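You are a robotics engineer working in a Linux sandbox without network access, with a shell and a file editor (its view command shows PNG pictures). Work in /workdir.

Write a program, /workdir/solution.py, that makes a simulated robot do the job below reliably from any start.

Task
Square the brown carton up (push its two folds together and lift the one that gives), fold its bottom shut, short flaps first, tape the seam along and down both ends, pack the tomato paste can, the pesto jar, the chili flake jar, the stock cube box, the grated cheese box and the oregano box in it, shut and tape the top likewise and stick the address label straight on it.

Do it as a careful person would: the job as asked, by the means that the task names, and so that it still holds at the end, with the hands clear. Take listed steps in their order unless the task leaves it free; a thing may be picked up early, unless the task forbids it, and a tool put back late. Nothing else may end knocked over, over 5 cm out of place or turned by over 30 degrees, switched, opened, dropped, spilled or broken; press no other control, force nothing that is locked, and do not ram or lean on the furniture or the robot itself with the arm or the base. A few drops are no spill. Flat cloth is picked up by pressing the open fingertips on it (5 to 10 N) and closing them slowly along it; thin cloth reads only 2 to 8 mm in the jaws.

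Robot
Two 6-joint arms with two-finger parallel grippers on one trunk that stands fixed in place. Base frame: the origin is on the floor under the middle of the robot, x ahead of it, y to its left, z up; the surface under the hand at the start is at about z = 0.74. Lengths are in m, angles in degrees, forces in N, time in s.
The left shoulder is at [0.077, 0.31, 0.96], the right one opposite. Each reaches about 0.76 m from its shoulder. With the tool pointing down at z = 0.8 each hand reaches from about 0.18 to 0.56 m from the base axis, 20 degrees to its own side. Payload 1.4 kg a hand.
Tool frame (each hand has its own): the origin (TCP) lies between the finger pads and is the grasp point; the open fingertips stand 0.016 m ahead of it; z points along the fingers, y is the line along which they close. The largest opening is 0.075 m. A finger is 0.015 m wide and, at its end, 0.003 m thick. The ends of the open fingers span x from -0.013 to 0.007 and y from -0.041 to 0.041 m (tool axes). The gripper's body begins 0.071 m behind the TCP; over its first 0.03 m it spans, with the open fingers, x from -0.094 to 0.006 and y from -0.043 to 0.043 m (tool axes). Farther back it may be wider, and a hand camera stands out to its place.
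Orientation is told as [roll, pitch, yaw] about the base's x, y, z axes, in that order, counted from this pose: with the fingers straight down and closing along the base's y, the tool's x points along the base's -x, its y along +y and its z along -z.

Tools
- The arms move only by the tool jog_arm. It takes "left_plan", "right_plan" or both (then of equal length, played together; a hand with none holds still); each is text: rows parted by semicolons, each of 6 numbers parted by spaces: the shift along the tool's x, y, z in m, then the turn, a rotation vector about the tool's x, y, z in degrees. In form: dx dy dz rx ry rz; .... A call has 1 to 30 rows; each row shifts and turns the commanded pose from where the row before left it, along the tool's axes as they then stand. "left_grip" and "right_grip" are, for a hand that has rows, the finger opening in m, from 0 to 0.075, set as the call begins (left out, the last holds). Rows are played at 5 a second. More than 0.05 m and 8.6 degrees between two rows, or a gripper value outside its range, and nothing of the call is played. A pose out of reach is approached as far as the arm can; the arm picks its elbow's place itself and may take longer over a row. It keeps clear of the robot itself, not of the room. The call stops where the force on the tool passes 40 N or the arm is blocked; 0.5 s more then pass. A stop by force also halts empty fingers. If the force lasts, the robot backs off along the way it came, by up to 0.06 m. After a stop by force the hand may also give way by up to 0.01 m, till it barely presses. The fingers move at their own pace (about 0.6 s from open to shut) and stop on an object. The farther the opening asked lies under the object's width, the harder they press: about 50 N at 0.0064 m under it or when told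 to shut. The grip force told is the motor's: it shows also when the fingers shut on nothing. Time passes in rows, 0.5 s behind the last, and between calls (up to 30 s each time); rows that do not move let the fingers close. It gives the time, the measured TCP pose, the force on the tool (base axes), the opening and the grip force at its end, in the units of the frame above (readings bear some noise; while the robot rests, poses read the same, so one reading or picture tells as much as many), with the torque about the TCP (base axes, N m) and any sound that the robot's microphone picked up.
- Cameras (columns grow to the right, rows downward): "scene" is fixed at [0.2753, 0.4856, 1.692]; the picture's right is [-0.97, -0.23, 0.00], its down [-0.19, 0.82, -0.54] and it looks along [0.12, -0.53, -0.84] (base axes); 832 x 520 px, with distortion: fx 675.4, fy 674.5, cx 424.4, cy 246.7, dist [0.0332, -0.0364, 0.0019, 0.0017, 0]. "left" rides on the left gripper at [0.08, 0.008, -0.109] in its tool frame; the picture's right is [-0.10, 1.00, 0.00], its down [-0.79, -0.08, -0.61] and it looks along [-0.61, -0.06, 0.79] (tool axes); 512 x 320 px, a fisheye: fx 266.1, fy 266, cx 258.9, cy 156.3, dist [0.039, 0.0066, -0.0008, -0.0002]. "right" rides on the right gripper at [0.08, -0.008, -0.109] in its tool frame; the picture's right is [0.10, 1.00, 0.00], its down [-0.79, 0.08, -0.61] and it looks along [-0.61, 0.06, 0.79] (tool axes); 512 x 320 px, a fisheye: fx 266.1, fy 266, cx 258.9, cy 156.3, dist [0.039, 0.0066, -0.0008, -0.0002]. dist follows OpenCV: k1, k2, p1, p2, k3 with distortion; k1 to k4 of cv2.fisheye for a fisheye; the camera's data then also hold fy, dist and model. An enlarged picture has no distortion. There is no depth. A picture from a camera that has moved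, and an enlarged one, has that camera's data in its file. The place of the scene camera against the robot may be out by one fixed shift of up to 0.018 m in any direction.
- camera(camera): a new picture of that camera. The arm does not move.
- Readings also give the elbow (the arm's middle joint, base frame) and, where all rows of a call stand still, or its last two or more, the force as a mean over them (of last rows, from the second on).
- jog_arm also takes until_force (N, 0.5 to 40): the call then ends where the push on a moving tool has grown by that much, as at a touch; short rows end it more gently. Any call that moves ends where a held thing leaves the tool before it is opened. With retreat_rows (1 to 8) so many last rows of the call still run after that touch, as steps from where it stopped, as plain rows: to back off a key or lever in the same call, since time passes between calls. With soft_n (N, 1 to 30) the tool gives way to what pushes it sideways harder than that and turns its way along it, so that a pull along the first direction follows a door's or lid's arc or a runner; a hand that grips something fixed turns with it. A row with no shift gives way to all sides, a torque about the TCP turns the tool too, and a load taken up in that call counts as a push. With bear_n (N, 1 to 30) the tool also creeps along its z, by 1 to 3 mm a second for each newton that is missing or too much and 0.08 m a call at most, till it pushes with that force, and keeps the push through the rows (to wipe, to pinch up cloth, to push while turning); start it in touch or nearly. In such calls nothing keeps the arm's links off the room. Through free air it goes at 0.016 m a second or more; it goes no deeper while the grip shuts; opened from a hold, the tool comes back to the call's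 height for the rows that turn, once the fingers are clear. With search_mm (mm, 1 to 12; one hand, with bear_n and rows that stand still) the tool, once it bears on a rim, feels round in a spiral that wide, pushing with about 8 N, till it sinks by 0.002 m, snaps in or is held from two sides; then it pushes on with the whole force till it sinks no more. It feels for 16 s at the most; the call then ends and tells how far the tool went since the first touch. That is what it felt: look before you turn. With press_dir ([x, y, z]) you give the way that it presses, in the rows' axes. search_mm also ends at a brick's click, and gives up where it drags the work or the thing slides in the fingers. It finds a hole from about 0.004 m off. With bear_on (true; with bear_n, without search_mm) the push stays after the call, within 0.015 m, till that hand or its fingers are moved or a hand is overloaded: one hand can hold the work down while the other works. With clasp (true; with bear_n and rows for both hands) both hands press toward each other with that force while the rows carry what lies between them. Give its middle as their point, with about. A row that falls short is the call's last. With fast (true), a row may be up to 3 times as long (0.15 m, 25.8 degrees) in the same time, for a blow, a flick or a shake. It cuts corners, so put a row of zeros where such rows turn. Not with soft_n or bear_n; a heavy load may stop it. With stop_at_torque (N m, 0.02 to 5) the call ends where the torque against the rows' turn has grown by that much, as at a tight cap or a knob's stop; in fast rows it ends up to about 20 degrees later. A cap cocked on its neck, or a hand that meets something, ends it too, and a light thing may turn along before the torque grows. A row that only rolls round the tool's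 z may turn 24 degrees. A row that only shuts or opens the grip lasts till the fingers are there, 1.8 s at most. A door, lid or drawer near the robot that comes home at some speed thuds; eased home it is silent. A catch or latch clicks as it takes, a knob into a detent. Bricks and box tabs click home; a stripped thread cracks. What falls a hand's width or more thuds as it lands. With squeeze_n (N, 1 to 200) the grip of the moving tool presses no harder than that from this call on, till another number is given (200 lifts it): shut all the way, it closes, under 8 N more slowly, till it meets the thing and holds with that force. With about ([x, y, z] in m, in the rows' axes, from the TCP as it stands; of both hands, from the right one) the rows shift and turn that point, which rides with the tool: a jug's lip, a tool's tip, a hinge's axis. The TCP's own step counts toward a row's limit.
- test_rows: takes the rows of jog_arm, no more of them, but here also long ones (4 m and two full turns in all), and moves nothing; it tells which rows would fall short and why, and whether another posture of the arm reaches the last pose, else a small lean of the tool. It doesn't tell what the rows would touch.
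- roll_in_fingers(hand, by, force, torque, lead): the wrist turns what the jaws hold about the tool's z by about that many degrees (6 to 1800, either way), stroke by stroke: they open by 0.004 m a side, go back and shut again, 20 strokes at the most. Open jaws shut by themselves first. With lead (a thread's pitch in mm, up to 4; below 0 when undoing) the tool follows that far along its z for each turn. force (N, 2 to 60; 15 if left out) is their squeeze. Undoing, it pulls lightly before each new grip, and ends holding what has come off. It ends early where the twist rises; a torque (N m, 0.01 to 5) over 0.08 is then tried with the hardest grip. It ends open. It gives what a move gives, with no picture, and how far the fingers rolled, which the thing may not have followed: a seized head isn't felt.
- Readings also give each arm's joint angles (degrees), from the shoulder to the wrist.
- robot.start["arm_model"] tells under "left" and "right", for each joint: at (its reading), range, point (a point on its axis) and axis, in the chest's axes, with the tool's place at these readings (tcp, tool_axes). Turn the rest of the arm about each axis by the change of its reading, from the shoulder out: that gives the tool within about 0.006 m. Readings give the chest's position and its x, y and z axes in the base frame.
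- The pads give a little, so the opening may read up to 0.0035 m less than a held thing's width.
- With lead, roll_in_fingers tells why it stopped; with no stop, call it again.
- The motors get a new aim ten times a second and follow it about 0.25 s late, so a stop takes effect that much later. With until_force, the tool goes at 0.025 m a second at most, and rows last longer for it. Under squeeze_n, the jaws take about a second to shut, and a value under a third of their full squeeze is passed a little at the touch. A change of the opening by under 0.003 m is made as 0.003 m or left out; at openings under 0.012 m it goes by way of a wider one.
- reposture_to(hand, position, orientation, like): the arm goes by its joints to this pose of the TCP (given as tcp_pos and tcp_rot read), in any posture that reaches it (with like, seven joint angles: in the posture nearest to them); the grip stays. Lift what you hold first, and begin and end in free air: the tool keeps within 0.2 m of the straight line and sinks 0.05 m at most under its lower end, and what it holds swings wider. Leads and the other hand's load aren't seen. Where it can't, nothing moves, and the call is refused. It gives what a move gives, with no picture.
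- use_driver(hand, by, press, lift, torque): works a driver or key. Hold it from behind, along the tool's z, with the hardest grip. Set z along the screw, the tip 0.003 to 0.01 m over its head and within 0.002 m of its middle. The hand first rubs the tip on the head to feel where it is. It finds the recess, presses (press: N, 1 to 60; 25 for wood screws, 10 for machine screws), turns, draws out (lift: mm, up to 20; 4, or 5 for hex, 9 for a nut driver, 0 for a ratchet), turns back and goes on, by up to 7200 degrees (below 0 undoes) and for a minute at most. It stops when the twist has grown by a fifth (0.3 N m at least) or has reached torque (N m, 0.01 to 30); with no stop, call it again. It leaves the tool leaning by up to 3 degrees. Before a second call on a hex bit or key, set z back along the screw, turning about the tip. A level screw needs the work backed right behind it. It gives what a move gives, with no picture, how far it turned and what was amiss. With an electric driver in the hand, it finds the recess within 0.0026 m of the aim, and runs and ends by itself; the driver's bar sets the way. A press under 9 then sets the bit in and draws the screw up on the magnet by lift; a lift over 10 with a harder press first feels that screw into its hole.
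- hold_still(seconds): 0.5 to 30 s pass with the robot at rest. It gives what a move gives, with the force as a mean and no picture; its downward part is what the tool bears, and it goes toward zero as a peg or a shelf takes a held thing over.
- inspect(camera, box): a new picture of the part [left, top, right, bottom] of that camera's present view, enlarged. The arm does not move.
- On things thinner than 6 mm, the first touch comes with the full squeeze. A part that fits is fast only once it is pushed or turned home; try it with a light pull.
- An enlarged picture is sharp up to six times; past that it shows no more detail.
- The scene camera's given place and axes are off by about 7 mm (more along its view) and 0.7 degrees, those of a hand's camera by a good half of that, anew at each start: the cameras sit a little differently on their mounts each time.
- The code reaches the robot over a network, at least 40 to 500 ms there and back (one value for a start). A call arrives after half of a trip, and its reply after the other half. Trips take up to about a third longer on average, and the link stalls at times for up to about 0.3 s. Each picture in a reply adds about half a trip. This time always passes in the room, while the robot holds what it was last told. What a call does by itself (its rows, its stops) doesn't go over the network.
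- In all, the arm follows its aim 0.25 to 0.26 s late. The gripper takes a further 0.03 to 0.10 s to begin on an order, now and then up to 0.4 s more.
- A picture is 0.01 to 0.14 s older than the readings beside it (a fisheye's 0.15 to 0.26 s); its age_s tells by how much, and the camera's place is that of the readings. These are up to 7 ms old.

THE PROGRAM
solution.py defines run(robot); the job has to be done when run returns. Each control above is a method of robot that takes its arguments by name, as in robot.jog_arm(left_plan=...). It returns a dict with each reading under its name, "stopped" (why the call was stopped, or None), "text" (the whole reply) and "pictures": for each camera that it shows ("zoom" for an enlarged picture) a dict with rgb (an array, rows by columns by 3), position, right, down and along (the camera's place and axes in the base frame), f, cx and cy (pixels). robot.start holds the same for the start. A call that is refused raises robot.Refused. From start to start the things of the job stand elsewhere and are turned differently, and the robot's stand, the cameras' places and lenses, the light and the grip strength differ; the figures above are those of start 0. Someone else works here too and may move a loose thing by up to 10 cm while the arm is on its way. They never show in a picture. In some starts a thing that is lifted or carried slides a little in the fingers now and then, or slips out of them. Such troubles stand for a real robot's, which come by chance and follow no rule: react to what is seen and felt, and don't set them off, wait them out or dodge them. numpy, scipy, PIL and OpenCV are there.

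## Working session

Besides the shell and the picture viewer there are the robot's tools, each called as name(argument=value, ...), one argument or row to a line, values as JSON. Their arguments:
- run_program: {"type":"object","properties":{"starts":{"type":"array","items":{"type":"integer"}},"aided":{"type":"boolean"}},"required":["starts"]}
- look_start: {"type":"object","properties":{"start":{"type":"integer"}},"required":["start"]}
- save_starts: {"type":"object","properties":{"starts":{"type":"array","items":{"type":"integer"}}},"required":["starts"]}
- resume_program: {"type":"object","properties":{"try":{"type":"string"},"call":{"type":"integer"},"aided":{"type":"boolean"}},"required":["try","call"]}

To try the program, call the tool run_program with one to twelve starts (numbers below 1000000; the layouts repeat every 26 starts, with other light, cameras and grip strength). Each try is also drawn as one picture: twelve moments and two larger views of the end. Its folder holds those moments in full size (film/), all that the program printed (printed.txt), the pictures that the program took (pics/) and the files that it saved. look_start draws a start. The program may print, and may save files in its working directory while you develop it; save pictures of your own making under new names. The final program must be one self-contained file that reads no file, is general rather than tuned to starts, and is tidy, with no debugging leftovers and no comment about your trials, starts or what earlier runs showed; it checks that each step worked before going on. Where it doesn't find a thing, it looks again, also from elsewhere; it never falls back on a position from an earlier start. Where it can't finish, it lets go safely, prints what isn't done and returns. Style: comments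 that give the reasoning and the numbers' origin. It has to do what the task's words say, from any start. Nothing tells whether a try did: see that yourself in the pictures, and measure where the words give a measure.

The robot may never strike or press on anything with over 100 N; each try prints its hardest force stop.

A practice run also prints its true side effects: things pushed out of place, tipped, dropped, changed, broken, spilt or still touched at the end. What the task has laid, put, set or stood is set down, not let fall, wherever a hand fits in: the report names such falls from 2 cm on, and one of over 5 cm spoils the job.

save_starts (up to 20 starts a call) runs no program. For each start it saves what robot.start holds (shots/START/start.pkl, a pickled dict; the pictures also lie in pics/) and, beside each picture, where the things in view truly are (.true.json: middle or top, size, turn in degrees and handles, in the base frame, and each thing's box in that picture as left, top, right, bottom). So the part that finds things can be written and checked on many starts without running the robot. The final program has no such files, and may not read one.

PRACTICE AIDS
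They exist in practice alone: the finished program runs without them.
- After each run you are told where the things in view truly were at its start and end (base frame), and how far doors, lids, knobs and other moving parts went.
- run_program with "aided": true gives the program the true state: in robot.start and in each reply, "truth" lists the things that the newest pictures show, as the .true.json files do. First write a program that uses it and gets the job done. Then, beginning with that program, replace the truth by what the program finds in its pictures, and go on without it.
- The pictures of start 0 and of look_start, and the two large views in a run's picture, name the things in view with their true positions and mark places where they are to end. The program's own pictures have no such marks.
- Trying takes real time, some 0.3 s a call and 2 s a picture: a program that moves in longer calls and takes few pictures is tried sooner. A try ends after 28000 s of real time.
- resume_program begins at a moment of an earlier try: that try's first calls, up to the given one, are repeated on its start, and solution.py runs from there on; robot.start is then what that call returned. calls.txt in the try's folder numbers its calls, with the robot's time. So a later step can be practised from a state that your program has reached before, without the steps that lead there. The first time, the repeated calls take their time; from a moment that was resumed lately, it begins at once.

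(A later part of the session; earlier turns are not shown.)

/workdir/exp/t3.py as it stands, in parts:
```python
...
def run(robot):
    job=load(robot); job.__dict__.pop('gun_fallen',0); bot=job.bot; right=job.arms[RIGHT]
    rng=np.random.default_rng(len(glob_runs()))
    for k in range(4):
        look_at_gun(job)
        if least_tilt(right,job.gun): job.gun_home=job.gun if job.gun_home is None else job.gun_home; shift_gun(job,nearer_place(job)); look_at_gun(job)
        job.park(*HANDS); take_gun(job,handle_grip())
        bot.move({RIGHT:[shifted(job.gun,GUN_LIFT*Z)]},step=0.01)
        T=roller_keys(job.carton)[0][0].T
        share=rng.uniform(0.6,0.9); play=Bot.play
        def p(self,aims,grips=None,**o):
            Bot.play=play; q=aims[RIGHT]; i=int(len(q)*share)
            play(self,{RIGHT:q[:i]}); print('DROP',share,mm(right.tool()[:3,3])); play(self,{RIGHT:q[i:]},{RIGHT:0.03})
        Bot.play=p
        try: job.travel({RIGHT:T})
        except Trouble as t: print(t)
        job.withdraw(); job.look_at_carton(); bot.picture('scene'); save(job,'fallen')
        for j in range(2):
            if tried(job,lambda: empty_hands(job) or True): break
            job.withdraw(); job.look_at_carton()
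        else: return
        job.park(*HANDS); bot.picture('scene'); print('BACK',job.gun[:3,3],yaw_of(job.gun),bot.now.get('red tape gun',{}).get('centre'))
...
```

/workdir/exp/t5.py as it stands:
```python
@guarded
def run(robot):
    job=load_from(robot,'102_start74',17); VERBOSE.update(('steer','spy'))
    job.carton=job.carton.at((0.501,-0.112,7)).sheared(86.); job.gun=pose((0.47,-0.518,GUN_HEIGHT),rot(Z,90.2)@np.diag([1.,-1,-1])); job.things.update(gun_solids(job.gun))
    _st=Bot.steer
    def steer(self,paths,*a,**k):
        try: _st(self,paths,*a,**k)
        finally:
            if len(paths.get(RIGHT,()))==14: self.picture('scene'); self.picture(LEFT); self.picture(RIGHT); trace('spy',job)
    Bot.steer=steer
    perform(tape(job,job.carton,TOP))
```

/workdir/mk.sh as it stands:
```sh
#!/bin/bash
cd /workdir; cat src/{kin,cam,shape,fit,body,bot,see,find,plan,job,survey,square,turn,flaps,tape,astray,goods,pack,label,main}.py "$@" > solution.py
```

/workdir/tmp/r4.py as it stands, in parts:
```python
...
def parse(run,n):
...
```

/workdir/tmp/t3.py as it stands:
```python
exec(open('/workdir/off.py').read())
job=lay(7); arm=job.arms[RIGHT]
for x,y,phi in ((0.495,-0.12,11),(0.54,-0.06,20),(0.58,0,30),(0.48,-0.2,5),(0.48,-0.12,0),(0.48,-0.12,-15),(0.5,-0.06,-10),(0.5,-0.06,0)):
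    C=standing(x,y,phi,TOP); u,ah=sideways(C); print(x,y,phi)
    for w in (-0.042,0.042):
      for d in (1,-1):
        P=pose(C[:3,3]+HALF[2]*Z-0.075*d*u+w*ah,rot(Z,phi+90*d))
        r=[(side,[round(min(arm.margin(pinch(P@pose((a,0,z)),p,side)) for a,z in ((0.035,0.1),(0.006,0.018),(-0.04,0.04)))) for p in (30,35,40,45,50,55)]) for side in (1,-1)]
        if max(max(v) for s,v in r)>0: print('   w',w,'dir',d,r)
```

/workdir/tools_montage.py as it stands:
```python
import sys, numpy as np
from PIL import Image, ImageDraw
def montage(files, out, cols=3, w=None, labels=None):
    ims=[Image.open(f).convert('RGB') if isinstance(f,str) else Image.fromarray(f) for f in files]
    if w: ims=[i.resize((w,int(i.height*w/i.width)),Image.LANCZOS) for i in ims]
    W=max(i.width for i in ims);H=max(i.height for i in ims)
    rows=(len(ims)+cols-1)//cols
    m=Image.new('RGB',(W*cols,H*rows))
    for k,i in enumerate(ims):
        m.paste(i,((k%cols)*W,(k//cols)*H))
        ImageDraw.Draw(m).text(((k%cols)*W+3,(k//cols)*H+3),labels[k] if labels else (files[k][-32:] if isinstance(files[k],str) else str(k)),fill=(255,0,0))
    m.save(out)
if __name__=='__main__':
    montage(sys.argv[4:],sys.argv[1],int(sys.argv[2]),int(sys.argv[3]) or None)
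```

```bash
cd /workdir && cat src/tape.py
```

```text
# The tape gun in its own frame, which is the tool's frame for a plain grip on the handle from above.
ROLLER, ROLLER_RADIUS, ROLL, ROLL_RADIUS = vec(0.189, 0.03, -0.006), 0.014, vec(0.085, -0.027, -0.006), 0.055
GUN = np.array([(x, 0, -0.006, 0.017) for x in np.arange(-0.085, 0.02, 0.015)]
               + [(*(ROLL + rot(Z, a) @ vec(0.03, 0, z)), 0.026) for a in range(0, 360, 36) for z in (-0.008, 0.008)]
               + [(x, y, z, r) for x, y, r in ((0.189, 0.03, 0.014), (0.165, 0.02, 0.014), (0.18, 0.0, 0.012))
                  for z in (-0.024, -0.006, 0.012)])
GUN_WEIGHT, GUN_MIDDLE, HANDLE = 4.5, vec(0.07, -0.015, -0.006), 0.022
GUN_HEIGHT = BOARD_TOP + 0.023      # of that frame while the gun lies on its board
OVER_GUN, GUN_LIFT = 0.075, 0.045   # how far the empty hand rises to clear the gun, and the gun to clear its board
FIRM_SEAT = 0.007                   # how far the roll may sink in the grip: 5 degrees, for which the wrist can still make up


def gun_solids(F):
    """Handle, roll and head of the gun lying at F."""
    return {'gun handle': (F @ pose((-0.037, 0, -0.006)), vec(0.066, 0.012, 0.016)),
            'gun roll': (F @ pose(ROLL), vec(ROLL_RADIUS, 0, 0.029)),
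            'gun head': (F @ pose((0.17, 0.012, -0.006)), vec(0.035, 0.033, 0.029))}


GUN_PARTS = tuple(gun_solids(np.eye(4)))


def handle_grip(tilt=0, lean=0, turn=0, back=0.0):
    """The tool's pose in the gun's frame: leaning along the handle by `tilt` and across it by `lean`, turned
    round by `turn`, and that far back from the roll."""
    return turned(pose(-back * X, rot(Z, turn) @ rot(Y, -tilt)), X, lean, vec(0, 0, ROLL[2]))


def off_handle(F, grip):
    """The way that the open hand goes from the gun at F: back along its fingers, but square to the handle."""
    return -unit(F[:3, 1:3] @ grip[1:3, 2])


def gun_margin(arm, F, grip=np.eye(4)):
    """The joints' room for coming down on the gun at F with that grip, and for lifting it."""
    moments = (NO_SHIFT, 0), (OVER_GUN * off_handle(F, grip), 0), (NO_SHIFT, GUN_WEIGHT), (GUN_LIFT * Z, GUN_WEIGHT)
    return min(arm.margin(Key(shifted(F @ grip, shift), weight * Z, apply(inv(grip), GUN_MIDDLE)))
               for shift, weight in moments)


def least_tilt(arm, *frames):
    """The least lean along the handle with which the hand reaches the gun at these places."""
    for tilt in range(0, 46, 3):
        if min(gun_margin(arm, F, handle_grip(tilt)) for F in frames) > 5:
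            return tilt
    raise Trouble('the tape gun lies out of reach')


def look_at_gun(job):
    points = apply(job.gun, [(x, y, -0.03) for x in (-0.1, -0.04, 0.02, 0.08, 0.12) for y in (-0.06, 0.01)])
    find_gun(job, job.look(RIGHT, points, 2, distance=0.26), job.gun[:2, 3] - 0.13, job.gun[:2, 3] + 0.13,
             yaw_of(job.gun) + np.arange(-50, 51, 5))


def roll_height(job):
    """The z, in the gun's frame, at which the hand's camera sees the dark ring round the roll's red core, or nan."""
    view, out = job.bot.picture(RIGHT), np.array([rot(Z, a)[:, 0] for a in range(110, 251, 4)])
    camera, logs = job.gun_grip @ inv(job.arms[RIGHT].tool()) @ view.T, np.log(view.smooth + 8)
    red, redness = logs[..., 0], np.clip(logs[..., 0] - logs[..., 1], 0.3, 1.0)

    def scores(middles):
        pixels = [view.project(middles[:, None] + radius * out, camera) for radius in (0.033, 0.0355, 0.0375, 0.0395, 0.043)]
        (inner, dark, outer), shown = (view.sample(p, red) for p in pixels[1:4]), view.inside(pixels[0], 2)
        contrast = np.minimum(inner, outer) - dark + view.sample(pixels[0], redness) - view.sample(pixels[4], redness)
        return (contrast * shown).sum(1) / (shown.sum(1) + 5)

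    score, middle = fittest(scores, (*ROLL[:2], -0.02), (0.006, 0.002, 0.013), 4000)
    return middle[2] if score > 0.8 else np.nan


def gun_slip(job):
    """How far the roll has sunk towards the fingertips since the grip.

    One picture does not tell whether the gun has slid or turned, so from then on there is to be room for both.
    """
    sunk = np.nan_to_num(roll_height(job) - job.roll_gripped)
    if abs(sunk) > FIRM_SEAT:
        slips = pose(sunk * Z), pose(NO_SHIFT, rot(Y, -math.degrees(sunk / ROLL[0])))
        job.arms[RIGHT].load = np.vstack([carried(GUN, inv(job.gun_grip) @ slip) for slip in slips])
    trace('glance', job, 'gun', sunk * 10, vec(0, 0))  #D
    return sunk


def bear_gun(job, grip):
    arm, job.gun_grip = job.arms[RIGHT], grip
    arm.load, arm.weight = carried(GUN, inv(grip)), (GUN_WEIGHT, apply(inv(grip), GUN_MIDDLE))


def grip_gun(job, grip, shift=NO_SHIFT):
    """From over the handle, go down on it and shut the fingers."""
    arm, T, out = job.arms[RIGHT], shifted(job.gun @ grip, shift), off_handle(job.gun, grip)
    job.bot.steer({RIGHT: [Key(shifted(T, h * out)) for h in (0.045, 0.02, 0.0)]}, step=0.012)
    job.bot.move({RIGHT: [arm.goal]}, {RIGHT: 0.0}, rest=5, squeeze_n=200)
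    trace('note', job, 'gun gap', arm.gap)  #D
    # A hand that leans across the handle has it by its broad faces or by two edges, which are up to 0.04 apart.
    if not (arm.holds(HANDLE) or abs(grip[1, 1]) < 0.99 and HANDLE < arm.gap < 0.042):
        job.bot.move({RIGHT: [arm.goal]}, {RIGHT: 0.06}, rest=4)
        raise Trouble('the fingers did not close on the handle of the tape gun')
    for name in GUN_PARTS:
        del job.things[name]
    bear_gun(job, grip)
    job.roll_gripped = roll_height(job)


def take_gun(job, tilt):
    """Grip the handle of the gun on its board from above, the hand leaning along it by `tilt`."""
    grip, across = handle_grip(tilt), job.gun[:3, 1]
    job.travel({RIGHT: shifted(job.gun @ grip, OVER_GUN * Z)}, {RIGHT: 0.06}, rest=2)
    seen = confirm([job.bot.picture(RIGHT)], GUN_TOPS[1:], job.gun, 0.011)
    if seen is None:
        job.doubt('tape gun', job.gun)
    # Across the handle this look is as good as the earlier ones; along it, it is not.
    grip_gun(job, grip, NO_SHIFT if seen is None else across * (across @ (seen - job.gun)[:3, 3]) / 2)


def lay_gun(job, F):
    """Lower the gun from over F and let go.  If it has slid in the fingers, it comes to rest as much sooner."""
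    arm, T, sunk = job.arms[RIGHT], F @ job.gun_grip, max(gun_slip(job), 0)
    heights = [h + sunk for h in (0.03, 0.015, 0.008) if T[2, 3] + h + sunk < arm.goal.T[2, 3] + 0.001] + [0.003 + sunk]
    job.bot.steer({RIGHT: [Key(shifted(T, h * Z)) for h in heights]}, step=0.01)
    try:
        arm.weight = None
        job.bot.move({RIGHT: [eased(arm.goal, -0.003 * Z)]}, step=0.004)
        # If it has turned instead, only its head rests yet, and the hand goes on down for as long as the gun turns back.
        for _ in range(int(sunk / 0.008)):
            before = arm.tool()[2, 3]
            job.bot.move({RIGHT: [eased(arm.goal, -0.008 * Z)]}, step=0.004)
            if before - arm.tool()[2, 3] < 0.004:
                break
    except Trouble as trouble:
        print('The tape gun rests sooner than thought:', trouble)
    job.bot.move({RIGHT: [arm.goal]}, {RIGHT: 0.06}, rest=4)
    arm.load, job.gun = None, F
    job.things.update(gun_solids(F))
    out = off_handle(F, job.gun_grip)
    job.bot.move({RIGHT: [eased(arm.goal, 0.02 * out), shifted(T, OVER_GUN * out)]})


def lay_gun_back(job):
    """The way ends as high over the board as need be for a gun that hangs low, if the arm reaches that."""
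    arm, T = job.arms[RIGHT], job.gun @ job.gun_grip
    lowest = apply(T, arm.load[:, :3])[:, 2].min()
    lift = Key(shifted(T, GUN_LIFT * Z))
    job.travel({RIGHT: arm.trimmed(lift, max(GUN_HEIGHT - 0.012 - lowest, 0) * Z).T})
    lay_gun(job, job.gun)


def shift_gun(job, F):
    """Move the gun a little on its board."""
    take_gun(job, least_tilt(job.arms[RIGHT], job.gun, F))
    job.bot.move({RIGHT: [shifted(place @ job.gun_grip, 0.015 * Z) for place in (job.gun, F)]}, step=0.01)
    lay_gun(job, F)


def nearer_place(job):
    """The nearest place on its board where the hand can take the gun from straight above."""
    others = job.others('gun board', *GUN_PARTS) + job.carton.panels
    options = []
    for along, aside, turn in itertools.product(np.arange(0, 0.101, 0.01), (0, 0.01, 0.02), range(0, 26, 5)):
        F = turned(job.gun @ pose((along, -aside, 0)), Z, -turn, apply(job.gun, ROLL + (along, -aside, 0)))
        margin = gun_margin(job.arms[RIGHT], F)
        if margin > 5:
            options.append((along + aside + turn / 500 + 0.1 * crowding(carried(GUN, F), others)
                            + 0.006 * max(11 - margin, 0), F))
    if not options:
        raise Trouble('the tape gun lies out of reach')
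    return min(options, key=first)[1]


def roller_keys(carton):
    """The roller's way: up the right wall and onto the flaps, along the seam, down the left wall, and the cut.

    The gun is drawn handle first, at 10 to 105 degrees to the card: steeper, its blade touches, which is
    what cuts the tape in the end.  Tape takes from about 4 N on.  A roller that pushes over an edge would
    drag the carton along, so it goes round the edges in the air.
    """
    u, ahead = carton.along, carton.across
    wall, top = HALF[0] + ROLLER_RADIUS, HALF[2] + ROLLER_RADIUS + 0.001

    def key(s, h, angle, force=0.0, normal=NO_FORCE):
        return key_at(carton.middle + s * u + h * Z, axes(ahead, x=-rot(ahead, angle) @ u), ROLLER, force * normal, normal)

    low = -0.006                    # 58 mm under the edge; a longer tail does not come off the roll in one piece
    up = [key(-wall - 0.02, low, 100), key(-wall, low, 100, 0, u), key(-wall, low, 100, 8, u)]
    up += [key(-wall, h, 100, 7, u) for h in (0.006, 0.02, 0.034, 0.046)]
    up += [key(-wall, 0.05, 100), key(0.003 - wall, top + 0.001, 100), key(0.012 - wall, top + 0.006, 100)]
    up += [key(s, top, angle, force, -Z)
           for s, angle, force in ((-0.114, 100, 0), (-0.113, 100, 5), (-0.098, 95, 9), (-0.08, 90, 10))]
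    along = [key(s, top, np.interp(s, (-0.08, 0, 0.1), (90, 58, 32)), 10, -Z) for s in np.linspace(-0.06, 0.1, 8)]
    along += [key(0.106, top, 24, 8, -Z), key(0.11, top, 15, 5, -Z), key(0.117, top, 15), key(0.13, top + 0.002, 15),
              key(wall + 0.005, top - 0.003, 15), key(wall + 0.008, 0.045, 15), key(wall + 0.006, 0.04, 15)]
    down = [key(wall, 0.04, 15, force, -u) for force in (0, 2, 4, 6)]
    down += [key(wall, h, 15, 6, -u) for h in np.arange(0.032, -0.02, -0.008)] + [key(wall, -0.016, 15, 2, -u)]
    cut = [key(wall, -0.016, a, 1, -u)
           for a in (24, 32, 38, 44, 50)] + [key(wall + 0.03, -0.01, 50), key(wall + 0.04, 0.06, 45)]
    return up, along, down, cut


def lead_roller(job, keys, most_slip=np.inf):
    """Steer the roller along the keys.  The gun may have turned in the fingers since it was gripped, and 3 degrees
    put the roller 10 mm off the seam; so the hand turns back by as much, if its joints have room for that."""
    arm, sunk = job.arms[RIGHT], gun_slip(job)
    if abs(sunk) > most_slip:
        raise Trouble('the tape gun has slipped in the fingers')
    turn = math.degrees(sunk / ROLL[0])
    roller = rot(Y, -turn) @ ROLLER

    def corrected(key):
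        options = [key_at(apply(key.T, ROLLER), key.T[:3, :3] @ rot(Y, share * turn), roller, key.force, key.firm)
                   for share in (1, 0.5, 0)]
        return max(options, key=lambda option: min(arm.margin(option), 3))

    job.bot.steer({RIGHT: [corrected(key) for key in keys]}, 0.6, 0.035, 0.008)


def hold_flaps(job, keys):
    """Press both long flaps down.  A hand that slides down the slope of one leaves it standing, and the roller
    could not climb onto it; then it tries again, harder and aiming aside by what it has slid."""
    arm, trim = job.arms[LEFT], np.zeros(3)
    for share in (1, 1.15, 1.3):
        job.bot.move({LEFT: [arm.trimmed(Key(key.T, share * key.force, key.at), trim) for key in keys]}, step=0.01)
        miss = arm.miss(keys[-1])
        trace('note', job, 'hold', 1000 * miss)  #D
        if miss[2] < 0.011:
            return
        trim -= 0.8 * miss * (1, 1, 0)
    if miss[2] > 0.019:
        raise Trouble('the long flaps do not go down')


def tape(job, carton, end):
    """Tape the seam of the end that is up, while the left hand holds flaps and carton."""
    bot, left, right = job.bot, job.arms[LEFT], job.arms[RIGHT]
    shut = carton.folded(WALLS, end, 90.0)
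    up, along, down, cut = roller_keys(carton)
    probes = [up[0], up[2], up[6], up[-1], along[3], along[7], along[-1], down[3], down[-2], cut[4], cut[-1]]
    yield min(right.margin(key) for key in probes) / 8
    balls = [arm_balls(RIGHT, key.T, HANDLE, GUN) for key in probes]
    others = job.around(*GUN_PARTS)
    yield min(clearance(b, others) for b in balls) / 0.012
    top = carton.middle + HALF[2] * Z

    # The left hand first holds both long flaps down, a fingertip on each, till the tape has taken hold of them.
    def straddle(pitch, twist, aside):
        R = rot(Z, twist) @ axes(rot(carton.across, -pitch) @ -Z, y=carton.across)
        keys = [key_at(top + aside * carton.along + h * Z, R, vec(0.007, 0, 0.016), -f * Z)
                for h, f in ((0.07, 0), (0.04, 0), (0.02, 8), (-0.002, 16))]
        own = arm_balls(LEFT, keys[-1].T, OPEN)
        return min(1.0, left.margin(keys[0]) / 10, left.margin(keys[-1]) / 10, clearance(own, others) / 0.02,
                   (min(apart(own, b) for b in balls[:4]) - 0.01) / 0.02) - 2 * aside, keys

    merit, hold = max((straddle(*stance)
                       for stance in itertools.product((35, 25, 45), (0, -15, 15, -30), (0, 0.025, 0.05))), key=first)
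    yield merit
    # Later it presses on the taped top, or the roller would push the carton away from the last wall.
    touch = Touch(top + 0.01 * carton.along, -Z, -12 * Z, shut.panels)
    touch.avoid = np.vstack(balls[6:9])
    (press,), merit = fingertip_keys(left, [touch], others)
    yield merit
    yield

    def draw():
        job.travel({LEFT: hold[0].T}, {LEFT: OPEN})
        hold_flaps(job, hold[1:])
        job.carton = shut
        trace('spy', job)  #D
        take_gun(job, 0)
        rips = bot.rips
        bot.move({RIGHT: [shifted(job.gun, GUN_LIFT * Z)]}, step=0.01)
        try:
            job.travel({RIGHT: up[0].T})
            lead_roller(job, up, FIRM_SEAT)
            if bot.rips == rips:
                raise Trouble('no tape is heard to come off the roll')
            trace('spy', job)  #D
            bot.move({LEFT: [eased(hold[-1]), eased(hold[-1], 0.05 * Z + 0.03 * carton.along)]})
            job.park(LEFT)
            lead_roller(job, along)
            trace('spy', job)  #D
            job.travel({LEFT: eased(press, 0.02 * Z).T}, {LEFT: 0.0})
            bot.move({LEFT: [eased(press, -0.003 * Z), press]}, step=0.008)
            lead_roller(job, down)
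            trace('spy', job)  #D
            bot.move({LEFT: [eased(press), eased(press, 0.02 * Z)]})
            job.park(LEFT)
            lead_roller(job, cut)
        except Trouble as trouble:
            print('Backing off:', trouble)
            job.withdraw()
        if right.weight:
            lay_gun_back(job)
        yield

    job.expect(draw(), shut, carton)


def seal(job, end, liked):
    """Tape that end.  The gun is first set nearer if the hand cannot take it from straight above."""
    look_at_gun(job)
    if least_tilt(job.arms[RIGHT], job.gun):
        job.gun_home = job.gun if job.gun_home is None else job.gun_home
        shift_gun(job, nearer_place(job))
        look_at_gun(job)
    job.do(tape, liked, end)


def is_sealed(job, end):
    """Whether the flaps stay down and neither end wall is seen to be bare where the tape should be."""
    carton = job.carton
    if min(carton.angle(wall, end) for wall in LONG) < 80:
        return False
    for hand in HANDS:
        out, views, contrasts = SIDE[hand] * carton.along, [], [0.0]
        # Rows of points down the wall: two on the tape, which is 0.048 wide, between two beside it.
        points = np.array([[carton.middle + (HALF[0] + 0.005) * out + (HALF[2] - down) * Z + aside * carton.across
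                            for aside in (-0.045, -0.008, 0.008, 0.045)] for down in np.arange(0.012, 0.04, 0.004)])
        # In warmth the tape lies 0.9 over the card in the light and 0.3 in the shade.
        while len(views) < 3 and max(contrasts) < 0.15:
            views += job.look(hand, points.reshape(-1, 3), 1, -out - 0.7 * Z, 0.27, views)
            rows = warmth(views[-1].sample(views[-1].project(points), views[-1].smooth))[views[-1].shows(points).all(1)]
            contrasts += [np.median(rows @ vec(-0.5, 0.5, 0.5, -0.5))] if len(rows) > 2 else []
        trace('note', job, 'tape end', len(views), contrasts[1:])  #D
        job.park(hand)
        if contrasts[1:] and max(contrasts) < 0.11:
            return False
    return True


def return_gun(job):
    look_at_gun(job)
    shift_gun(job, job.gun_home)
    job.gun_home = None
```

```bash
cd /workdir && sed -i 's/take_gun(job,handle_grip())/take_gun(job,0)/' exp/t3.py && ./mk.sh exp/dev2.py exp/t3.py && python3 -c "import ast;ast.parse(open('solution.py').read())" && ls runs | tail -8
```

```text
138_start319
139_start284
139_start319
140_start319
141_start319
142_start319
143_start319
144_start284
```

resume_program(
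  try="139_start284",
  call=191,
  aided=true,
)

```text
start 284: the program ran to its end; ended at 660 s after 134 calls; force stops 0; side effects: none; picture: runs/145_start284/film.png
truly, at the start (base frame, m): brown carton middle [0.39, 0.01, 0.742], turned -90.0 degrees; tomato paste can middle [0.317, 0.31, 0.78], turned -95.0 degrees; brown carton inside top [0.345, 0.01, 0.828], turned -90.0 degrees; pesto jar middle [0.415, 0.31, 0.782], turned -90.0 degrees; chili flake jar middle [0.513, 0.31, 0.784], turned -85.0 degrees; stock cube box middle [0.317, 0.21, 0.764], turned -91.0 degrees; grated cheese box middle [0.415, 0.21, 0.778], turned -86.0 degrees; oregano box middle [0.513, 0.21, 0.774], turned -92.0 degrees; address label middle [0.504, -0.395, 0.815], turned -90.0 degrees; brown carton back bottom flap middle [0.296, -0.16, 0.752], turned to 0.0 degrees (shut 90.0, open 0.0); goods board middle [0.415, 0.26, 0.744], turned -90.0 degrees; brown carton front bottom flap middle [0.296, 0.01, 0.742], turned to 0.0 degrees (shut 90.0, open 0.0); brown carton left bottom flap middle [0.3, 0.045, 0.749], turned to 0.0 degrees (shut 90.0, open 0.0); brown carton back wall middle [0.39, -0.16, 0.752], turned to 178.0 degrees (shut 90.0, open 0.0); brown carton left wall middle [0.39, 0.045, 0.749], turned to 2.0 degrees (shut 90.0, open 0.0); brown carton left top flap middle [0.48, 0.045, 0.749], turned to 0.0 degrees (shut 90.0, open 0.0)
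truly, at the end (base frame, m): brown carton middle [0.336, -0.131, 0.876], turned -52.0 degrees; tomato paste can middle [0.317, 0.31, 0.78], turned -95.0 degrees; pesto jar middle [0.415, 0.31, 0.782], turned -90.0 degrees; chili flake jar middle [0.513, 0.31, 0.784], turned -85.0 degrees; stock cube box middle [0.317, 0.21, 0.764], turned -91.0 degrees; grated cheese box middle [0.415, 0.21, 0.778], turned -86.0 degrees; oregano box middle [0.513, 0.21, 0.774], turned -92.0 degrees; address label middle [0.504, -0.395, 0.815], turned -90.0 degrees; brown carton left bottom flap middle [0.356, -0.014, 0.924], turned to 88.4 degrees (shut 90.0, open 0.0); brown carton left wall middle [0.329, 0.02, 0.876], turned to 91.0 degrees (shut 90.0, open 0.0); brown carton back bottom flap middle [0.444, -0.043, 0.953], turned to 52.8 degrees (shut 90.0, open 0.0); brown carton front bottom flap middle [0.363, -0.11, 0.953], turned to 52.8 degrees (shut 90.0, open 0.0); brown carton back wall middle [0.472, -0.022, 0.876], turned to 89.0 degrees (shut 90.0, open 0.0); brown carton left top flap middle [0.329, 0.02, 0.787], turned to 0.0 degrees (shut 90.0, open 0.0); brown carton right bottom flap middle [0.451, -0.14, 0.924], turned to 88.7 degrees (shut 90.0, open 0.0); brown carton back top flap middle [0.471, -0.023, 0.783], turned to 1.2 degrees (shut 90.0, open 0.0)
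truly, parts that move: brown carton back bottom flap turns from 90 (shut) to 0 (open) degrees: 0 at the start, 0 to 53.1 on the way, 52.8 at the end; brown carton front bottom flap turns from 90 (shut) to 0 (open) degrees: 0 at the start, 0 to 53.1 on the way, 52.8 at the end; brown carton left bottom flap turns from 90 (shut) to 0 (open) degrees: 0 at the start, 0 to 88.6 on the way, 88.4 at the end; brown carton back wall turns from 90 (shut) to 0 (open) degrees: 178 at the start, 88.7 to 178 on the way, 89 at the end; brown carton left wall turns from 90 (shut) to 0 (open) degrees: 2 at the start, 2 to 91.3 on the way, 91 at the end; brown carton left top flap turns from 90 (shut) to 0 (open) degrees: 0 at the start, 0 to 0 on the way, 0 at the end; brown carton right bottom flap turns from 90 (shut) to 0 (open) degrees: 89.1 at the start, 88.7 to 89.1 on the way, 88.7 at the end; brown carton right wall turns from 90 (shut) to 0 (open) degrees: 91.3 at the start, 91 to 91.3 on the way, 91 at the end
```

```bash
cd /workdir && cat runs/145*/out.txt | cut -c1-260 | tail -70; cat scenes.py
```

```text
resume 139_start284/ck_402.30_0.4021.pkl 0.43
[tape 71][glance 78 78 d0,2]202 gun gap 0.0218
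DROP 0.6151531727687221 366,-470,1077
<206 thud>219 LOOK90 150,150 k1 449,-121,34 sh92 53,87,54,89/-1,-0,2,0 
== fallen: call 220 t 452 cpu 2
[tape 59][tape 130]230 GUN 389,-471,768 161,0,18
230 bring_gun_nearer (0.449,-0.121,34.2) 1
230 grip (15,-30,0,0) 1 to (0.338,-0.536,0.772) 90.1 1
235 gun gap 0.0218
237 gap lifted 0.0218
[glance gun 0 d0,0][tape 156][tape 154]255 GUN 346,-532,774 90,-3,-12
BACK [ 0.338 -0.536  0.772] 90.12620978012566 [0.325, -0.482, 0.778]
[tape 67][glance 77 77 d0,0]268 gun gap 0.0218
DROP 0.8561783280810353 553,-397,1054
   BUMP 270 arton right wall 61 travel<run<run<<module>
285 LOOK75 91,91 k1 407,-77,38 sh91 52,87,53,87/-0,-0,1,2 
== fallen: call 286 t 574 cpu 16
[tape 64][tape 86]295 GUN 670,-157,762 173,2,-5
295 bring_gun_nearer (0.407,-0.0765,37.7) 0
Backing off: the arms find no way to do it
306 LOOK81 103,103 k1 405,-76,38 sh92 53,88,55,89/-2,0,1,3 
[tape 97][tape 102]315 GUN 590,-86,743 -110,-6,9
315 bring_gun_nearer (0.405,-0.0762,37.7) 0
Backing off: the arms find no way to do it
325 LOOK89 133,133 k1 408,-79,38 sh89 52,88,55,88/-1,-0,2,3 
from dev import *
fs=[f for r in sys.argv[1:] for f in sorted(glob.glob('/workdir/runs/%s_*/pics/*_scene.png'%r))]
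print([f.split('/')[-1] for f in fs])
sheet([cv2.resize(np.array(Image.open(f).convert('RGB')),(416,260),interpolation=cv2.INTER_AREA) for f in fs],3)
```

```bash
cd /workdir && export PYTHONPATH=$PYTHONPATH:/workdir && python3 scenes.py 145
```

```text
['261_scene.png', '262_scene.png', '289_scene.png', '299_scene.png', '329_scene.png', '330_scene.png', '351_scene.png']
```

View /workdir/tmp/m.png

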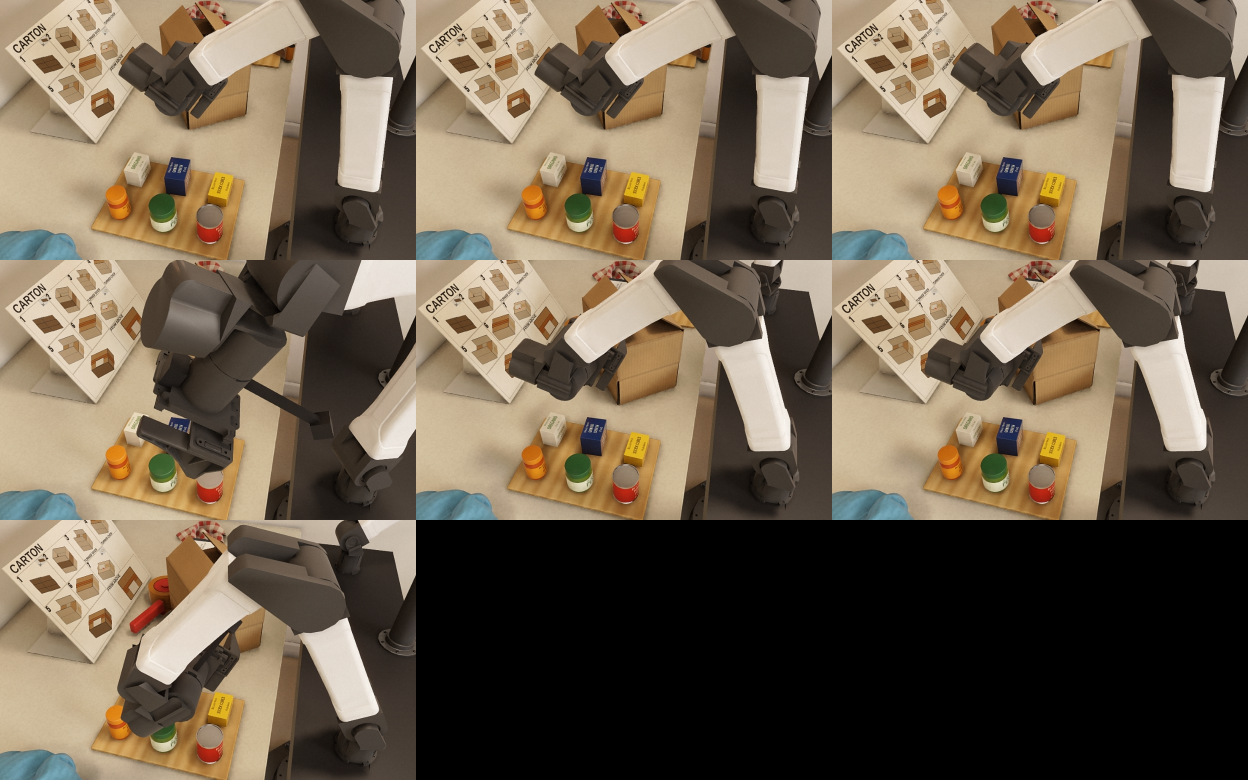

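```bash
cd /workdir && sed -i 's/share=rng.uniform(0.6,0.9)/share=rng.uniform(0.3,0.8)/; s/for k in range(4):/for k in range(5):/' exp/t3.py && ./mk.sh exp/dev2.py exp/t3.py && grep -n "def search" -A32 src/job.py
```

```text
137:    def search(self, hand, name, views, points, finder, enough):
138-        """What the finder finds in the views; if it is not clearly there, look from elsewhere and add to them."""
139-        for more in (0, 1, 1, 2):
140-            views += self.look(hand, points, more, earlier=views)
141-            score, found = finder()
142-            if isinstance(found, np.ndarray): trace('found', self, name, score, found)  #D
143-            if score > enough:
144-                return found
145-        raise Trouble('the %s is not to be seen' % name)
146-
147-    def seek(self, hand, name, views, parts, low, high, angles=(0,), enough=0.3):
148-        return self.search(hand, name, views, area(low, high, parts[0][0][0][2, 3]),
149-                           lambda: find(views, parts, low, high, angles, cell=0.003), enough)
150-
151-    def doubt(self, name, T):
152-        """A last look has not shown the thing at T: give up, unless it has been found there again since it last did not."""
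153-        before, self.doubted[name] = self.doubted.get(name), T[:3, 3]
154-        if before is None or np.linalg.norm(before - T[:3, 3]) > 0.008:
155-            raise Trouble('the %s is no longer where it was' % name)
156-
157-    def look_at_carton(self, *guesses):
158-        """See with the empty hands how the carton stands, in one of the ways guessed; the first is the likeliest."""
159-        guesses, views, hands = guesses or [self.carton], [], [h for h in HANDS if self.arms[h].load is None]
160-        # Where a hand stands, the carton is not.
161-        both = np.vstack([arm.balls() for arm in self.arms.values()])
162-        obstacles = self.around() + [panel for guess in guesses for panel in guess.panels if clearance(both, [panel]) > 0]
163-        points = np.vstack([guess.corners for guess in guesses])
164-        self.park(*(h for h in HANDS if h not in hands))
165-        for ahead, distance, enough in ((0.35, 0.38, 0.72), (0.9, 0.44, 0.66), (0.0, 0.32, 0.55)):
166-            goals, avoid = {}, np.array([(*guesses[0].middle[:2], z, 0.01) for z in (0.95, 1.0, 1.05, 1.1, 1.15)])
167-            avoid = np.vstack([avoid] + [self.arms[h].balls() for h in HANDS if h not in hands])
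168-            for hand in hands:
169-                goals[hand] = vantage(self.arms[hand], points, np.ones(len(points)), (ahead, -0.8 * SIDE[hand], -1),
```

resume_program(
  try="139_start319",
  call=181,
  aided=true,
)

```text
start 319: the program ran to its end; ended at 564 s after 91 calls; force stops 0; side effects: none; picture: runs/146_start319/film.png
truly, at the start (base frame, m): brown carton middle [0.451, -0.115, 0.742], turned -85.0 degrees; tomato paste can middle [0.545, 0.136, 0.78], turned 83.0 degrees; brown carton inside top [0.407, -0.119, 0.828], turned -85.0 degrees; pesto jar middle [0.447, 0.14, 0.782], turned 88.0 degrees; chili flake jar middle [0.349, 0.143, 0.784], turned 93.0 degrees; stock cube box middle [0.548, 0.236, 0.764], turned 87.0 degrees; grated cheese box middle [0.45, 0.24, 0.778], turned 92.0 degrees; oregano box middle [0.352, 0.243, 0.774], turned 86.0 degrees; address label middle [0.608, -0.493, 0.815], turned -89.0 degrees; brown carton front bottom flap middle [0.357, -0.123, 0.742], turned to 0.0 degrees (shut 90.0, open 0.0); brown carton left bottom flap middle [0.358, -0.088, 0.749], turned to 0.0 degrees (shut 90.0, open 0.0); brown carton back bottom flap middle [0.373, -0.293, 0.752], turned to 0.0 degrees (shut 90.0, open 0.0); brown carton left wall middle [0.448, -0.08, 0.749], turned to 2.0 degrees (shut 90.0, open 0.0); brown carton back wall middle [0.467, -0.284, 0.752], turned to 178.0 degrees (shut 90.0, open 0.0); brown carton left top flap middle [0.537, -0.072, 0.749], turned to 0.0 degrees (shut 90.0, open 0.0); brown carton front top flap middle [0.544, -0.106, 0.742], turned to 0.0 degrees (shut 90.0, open 0.0)
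truly, at the end (base frame, m): brown carton middle [0.393, -0.169, 0.876], turned -53.0 degrees; tomato paste can middle [0.545, 0.136, 0.78], turned 83.0 degrees; brown carton inside top [0.462, -0.117, 0.921], turned -53.0 degrees; pesto jar middle [0.447, 0.14, 0.782], turned 88.0 degrees; chili flake jar middle [0.349, 0.143, 0.784], turned 93.0 degrees; stock cube box middle [0.548, 0.236, 0.764], turned 87.0 degrees; grated cheese box middle [0.45, 0.24, 0.778], turned 92.0 degrees; oregano box middle [0.352, 0.243, 0.774], turned 86.0 degrees; address label middle [0.608, -0.493, 0.815], turned -89.0 degrees; brown carton front bottom flap middle [0.42, -0.149, 0.953], turned to 53.1 degrees (shut 90.0, open 0.0); brown carton left bottom flap middle [0.415, -0.057, 0.923], turned to 90.6 degrees (shut 90.0, open 0.0); brown carton left wall middle [0.39, -0.022, 0.876], turned to 88.3 degrees (shut 90.0, open 0.0); brown carton right bottom flap middle [0.512, -0.181, 0.924], turned to 88.8 degrees (shut 90.0, open 0.0); brown carton back bottom flap middle [0.507, -0.09, 0.953], turned to 53.1 degrees (shut 90.0, open 0.0); brown carton back wall middle [0.534, -0.069, 0.876], turned to 91.7 degrees (shut 90.0, open 0.0); brown carton right wall middle [0.537, -0.216, 0.876], turned to 88.3 degrees (shut 90.0, open 0.0)
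truly, parts that move: brown carton front bottom flap turns from 90 (shut) to 0 (open) degrees: 0 at the start, 0 to 53.1 on the way, 53.1 at the end; brown carton left bottom flap turns from 90 (shut) to 0 (open) degrees: 0 at the start, 0 to 90.6 on the way, 90.6 at the end; brown carton back bottom flap turns from 90 (shut) to 0 (open) degrees: 0 at the start, 0 to 53.1 on the way, 53.1 at the end; brown carton left wall turns from 90 (shut) to 0 (open) degrees: 2 at the start, 2 to 88.3 on the way, 88.3 at the end; brown carton back wall turns from 90 (shut) to 0 (open) degrees: 178 at the start, 91.7 to 178 on the way, 91.7 at the end; brown carton left top flap turns from 90 (shut) to 0 (open) degrees: 0 at the start, 0 to 0 on the way, 0 at the end; brown carton front top flap turns from 90 (shut) to 0 (open) degrees: 0 at the start, -0.1 to 0 on the way, -0.1 at the end; brown carton right bottom flap turns from 90 (shut) to 0 (open) degrees: 88.8 at the start, 88.8 to 88.8 on the way, 88.8 at the end
```

```bash
cd /workdir && cat runs/146*/out.txt | cut -c1-260 | tail -70
```

```text
resume 139_start319/ck_389.70_0.3469.pkl 0.60
[tape 76][glance 76 76 d-2,-2]191 gun gap 0.0218
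[glance gun 0 d0,0][tape 68][glance 71 71 d0,0]211 gun gap 0.0218
DROP 0.7987789951717101 617,-388,1035
<215 thud>228 LOOK82 90,90 k1 465,-117,37 sh89 52,89,54,90/-1,1,1,-2 
== fallen: call 229 t 470 cpu 3
[tape 118][tape 142]239 GUN 744,-390,769 101,0,-22
239 bring_gun_nearer (0.465,-0.117,37) 0
Backing off: the arms find no way to do it
251 LOOK87 122,122 k1 466,-119,37 sh88 52,88,54,90/-1,1,1,-2 
[tape 163][tape 157]261 GUN 744,-392,771 101,2,-24
261 bring_gun_nearer (0.466,-0.119,37.2) 0
Backing off: the arms find no way to do it
272 LOOK81 90,90 k1 465,-117,37 sh89 53,88,54,90/-1,1,2,-2 
```

```bash
cd /workdir && export PYTHONPATH=$PYTHONPATH:/workdir && cat tmp/t5.py; ls runs/146*/ | tail -12; ls runs/146*/pics | tail -14; sed -n 1,60p dev.py
```

```text
import time,glob
exec(open('/workdir/solution.py').read())
import builtins; print=builtins.print
trace=lambda *a:None
f=[f for f in glob.glob('/workdir/runs/142*/ck_*')][0]
import __main__
job=_U(open(f,'rb')).load(); job.gun_home=job.gun
for st in [(0.68,-0.38,0,90,0,0),(0.68,-0.38,0,70,-22,-90),(0.55,-0.33,0,70,0,180),(0.6,-0.3,0,-90,-6,90),(0.42,-0.4,0,200,0,0)]:
    job.gun=on_table(np.array([st],float))[0]; job.things.update(gun_solids(job.gun))
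    print(st,apply(job.gun,[ROLL,ROLLER,(-0.1,0,-.006)])[:,2]-TABLE)
    t=time.time(); g=bring_gun_nearer(job,job.carton); m=next(g); L=g.gi_frame.f_locals; S=L['station']
    print('  ',round(m,2),L['stance'],None if S is None else (S[:3,3],round(yaw_of(S)),round(-S[2,2],2)),round(time.time()-t,1))
ck_470.50_0.4257.pkl
film
film.png
out.txt
pics
printed.txt
solution.py
views_0228_carton.pkl
views_0239_fallen.pkl
views_0251_carton.pkl
views_0261_fallen.pkl
views_0272_carton.pkl
294_scene.json
294_scene.png
296_right.json
296_right.png
298_right.json
298_right.png
301_right.json
301_right.png
303_right.json
303_right.png
314_left.json
314_left.png
315_right.json
315_right.png
import sys, os, json, pickle, glob
sys.path.insert(0,'/workdir')
exec(open('/workdir/src/kin.py').read()); exec(open('/workdir/src/cam.py').read())
for _f in ('shape','fit','body','bot','see','find'): exec(open(f'/workdir/src/{_f}.py').read())
from PIL import Image, ImageDraw
from tools_montage import montage
np.set_printoptions(precision=4,suppress=True,linewidth=170)
def loadview(f):
    d=json.load(open(f[:-4]+'.json')); d['rgb']=np.array(Image.open(f).convert('RGB')); return View(d)
def q6(r,h):
    q=r[h+'_joint angles']; return np.array(q[:2]+q[3:])
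def truth0(s):
    T={}
    for c in ('scene','left','right'):
        for t in json.load(open(f'/workdir/shots/{s%26}/pics/000_{c}.true.json'))['things']: T[t['name']]=t
    return T
def last(n=1):
    return sorted(glob.glob('/workdir/runs/*'),key=lambda f:int(os.path.basename(f).split('_')[0]))[-n]

def overlay(V,cam,boxes,scale=1):
    im=cv2.resize(V.rgb,None,fx=scale,fy=scale,interpolation=cv2.INTER_CUBIC).copy()
    o,l,px,n=outline(V,cam,boxes,0.005)
    for p in px: cv2.circle(im,tuple(np.rint((p+0.5)*scale-0.5).astype(int)),1,(0,255,0),-1)
    return im
def sheet(ims,cols,out='/workdir/tmp/m.png'):
    h=max(i.shape[0] for i in ims); w=max(i.shape[1] for i in ims); rows=-(-len(ims)//cols)
    S=np.zeros((rows*h,cols*w,3),np.uint8)
    for k,i in enumerate(ims): S[k//cols*h:k//cols*h+i.shape[0],k%cols*w:k%cols*w+i.shape[1]]=i
    Image.fromarray(S).save(out)
CAL={**pickle.load(open('/workdir/tmp/cal_a.pkl','rb')),**pickle.load(open('/workdir/tmp/cal_b.pkl','rb'))}
def views_of(n):
    d=glob.glob('/workdir/runs/07[89]_start%d'%n)[0]; out={}; arms={}
    for h in HANDS: A=arms[h]=Arm.__new__(Arm); A.hand=h; A.error,A.mount=CAL[n][h]
    for k,vs in pickle.load(open(d+'/views.pkl','rb')).items():
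        out[k]=[]
        for a in vs:
            V=View.__new__(View); V.__dict__.update(a); V.screens=[]; V.smooth=cv2.GaussianBlur(V.rgb.astype(np.float32),(0,0),0.7); out[k].append(V)
            if V.hand:
                V.old=V.T; V.T=arms[V.hand].camera(V.q)
                if k.endswith('zoom'): W=out[k[:-5]][-1]; V.T=W.T@inv(W.old)@V.old
    return out,json.load(open(d+'/truth.json'))
DATA=[n for n in range(25) if n not in (7,23,14,24)]
def kept(run,n):
    f=glob.glob('/workdir/runs/%s*/views_%04d_*.pkl'%(run,n))[0]; vs,T=pickle.load(open(f,'rb')); out=[]
    for a in vs:
        V=View.__new__(View); V.__dict__.update(a); V.screens=[]; V.smooth=cv2.GaussianBlur(V.rgb.astype(np.float32),(0,0),0.7); out.append(V)
    return out,T
def pics(run):
    """call number -> picture file"""
    d=glob.glob('/workdir/runs/%s*'%run)[0]; fs=[f for f in sorted(glob.glob(d+'/pics/*.png'),key=lambda f:int(os.path.basename(f).split('_')[0])) if not os.path.basename(f).startswith('000')]
    calls=[int(l.split()[0]) for l in open(d+'/calls.txt') if l.split()[-1] in ('camera','inspect')]
    return dict(zip(calls[-len(fs):],fs))
def show(run,calls,cols=3,scale=1):
    P=pics(run); sheet([cv2.resize(np.array(Image.open(P[c]).convert('RGB')),None,fx=scale,fy=scale,interpolation=cv2.INTER_AREA if scale<1 else cv2.INTER_CUBIC) for c in calls],cols)
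```

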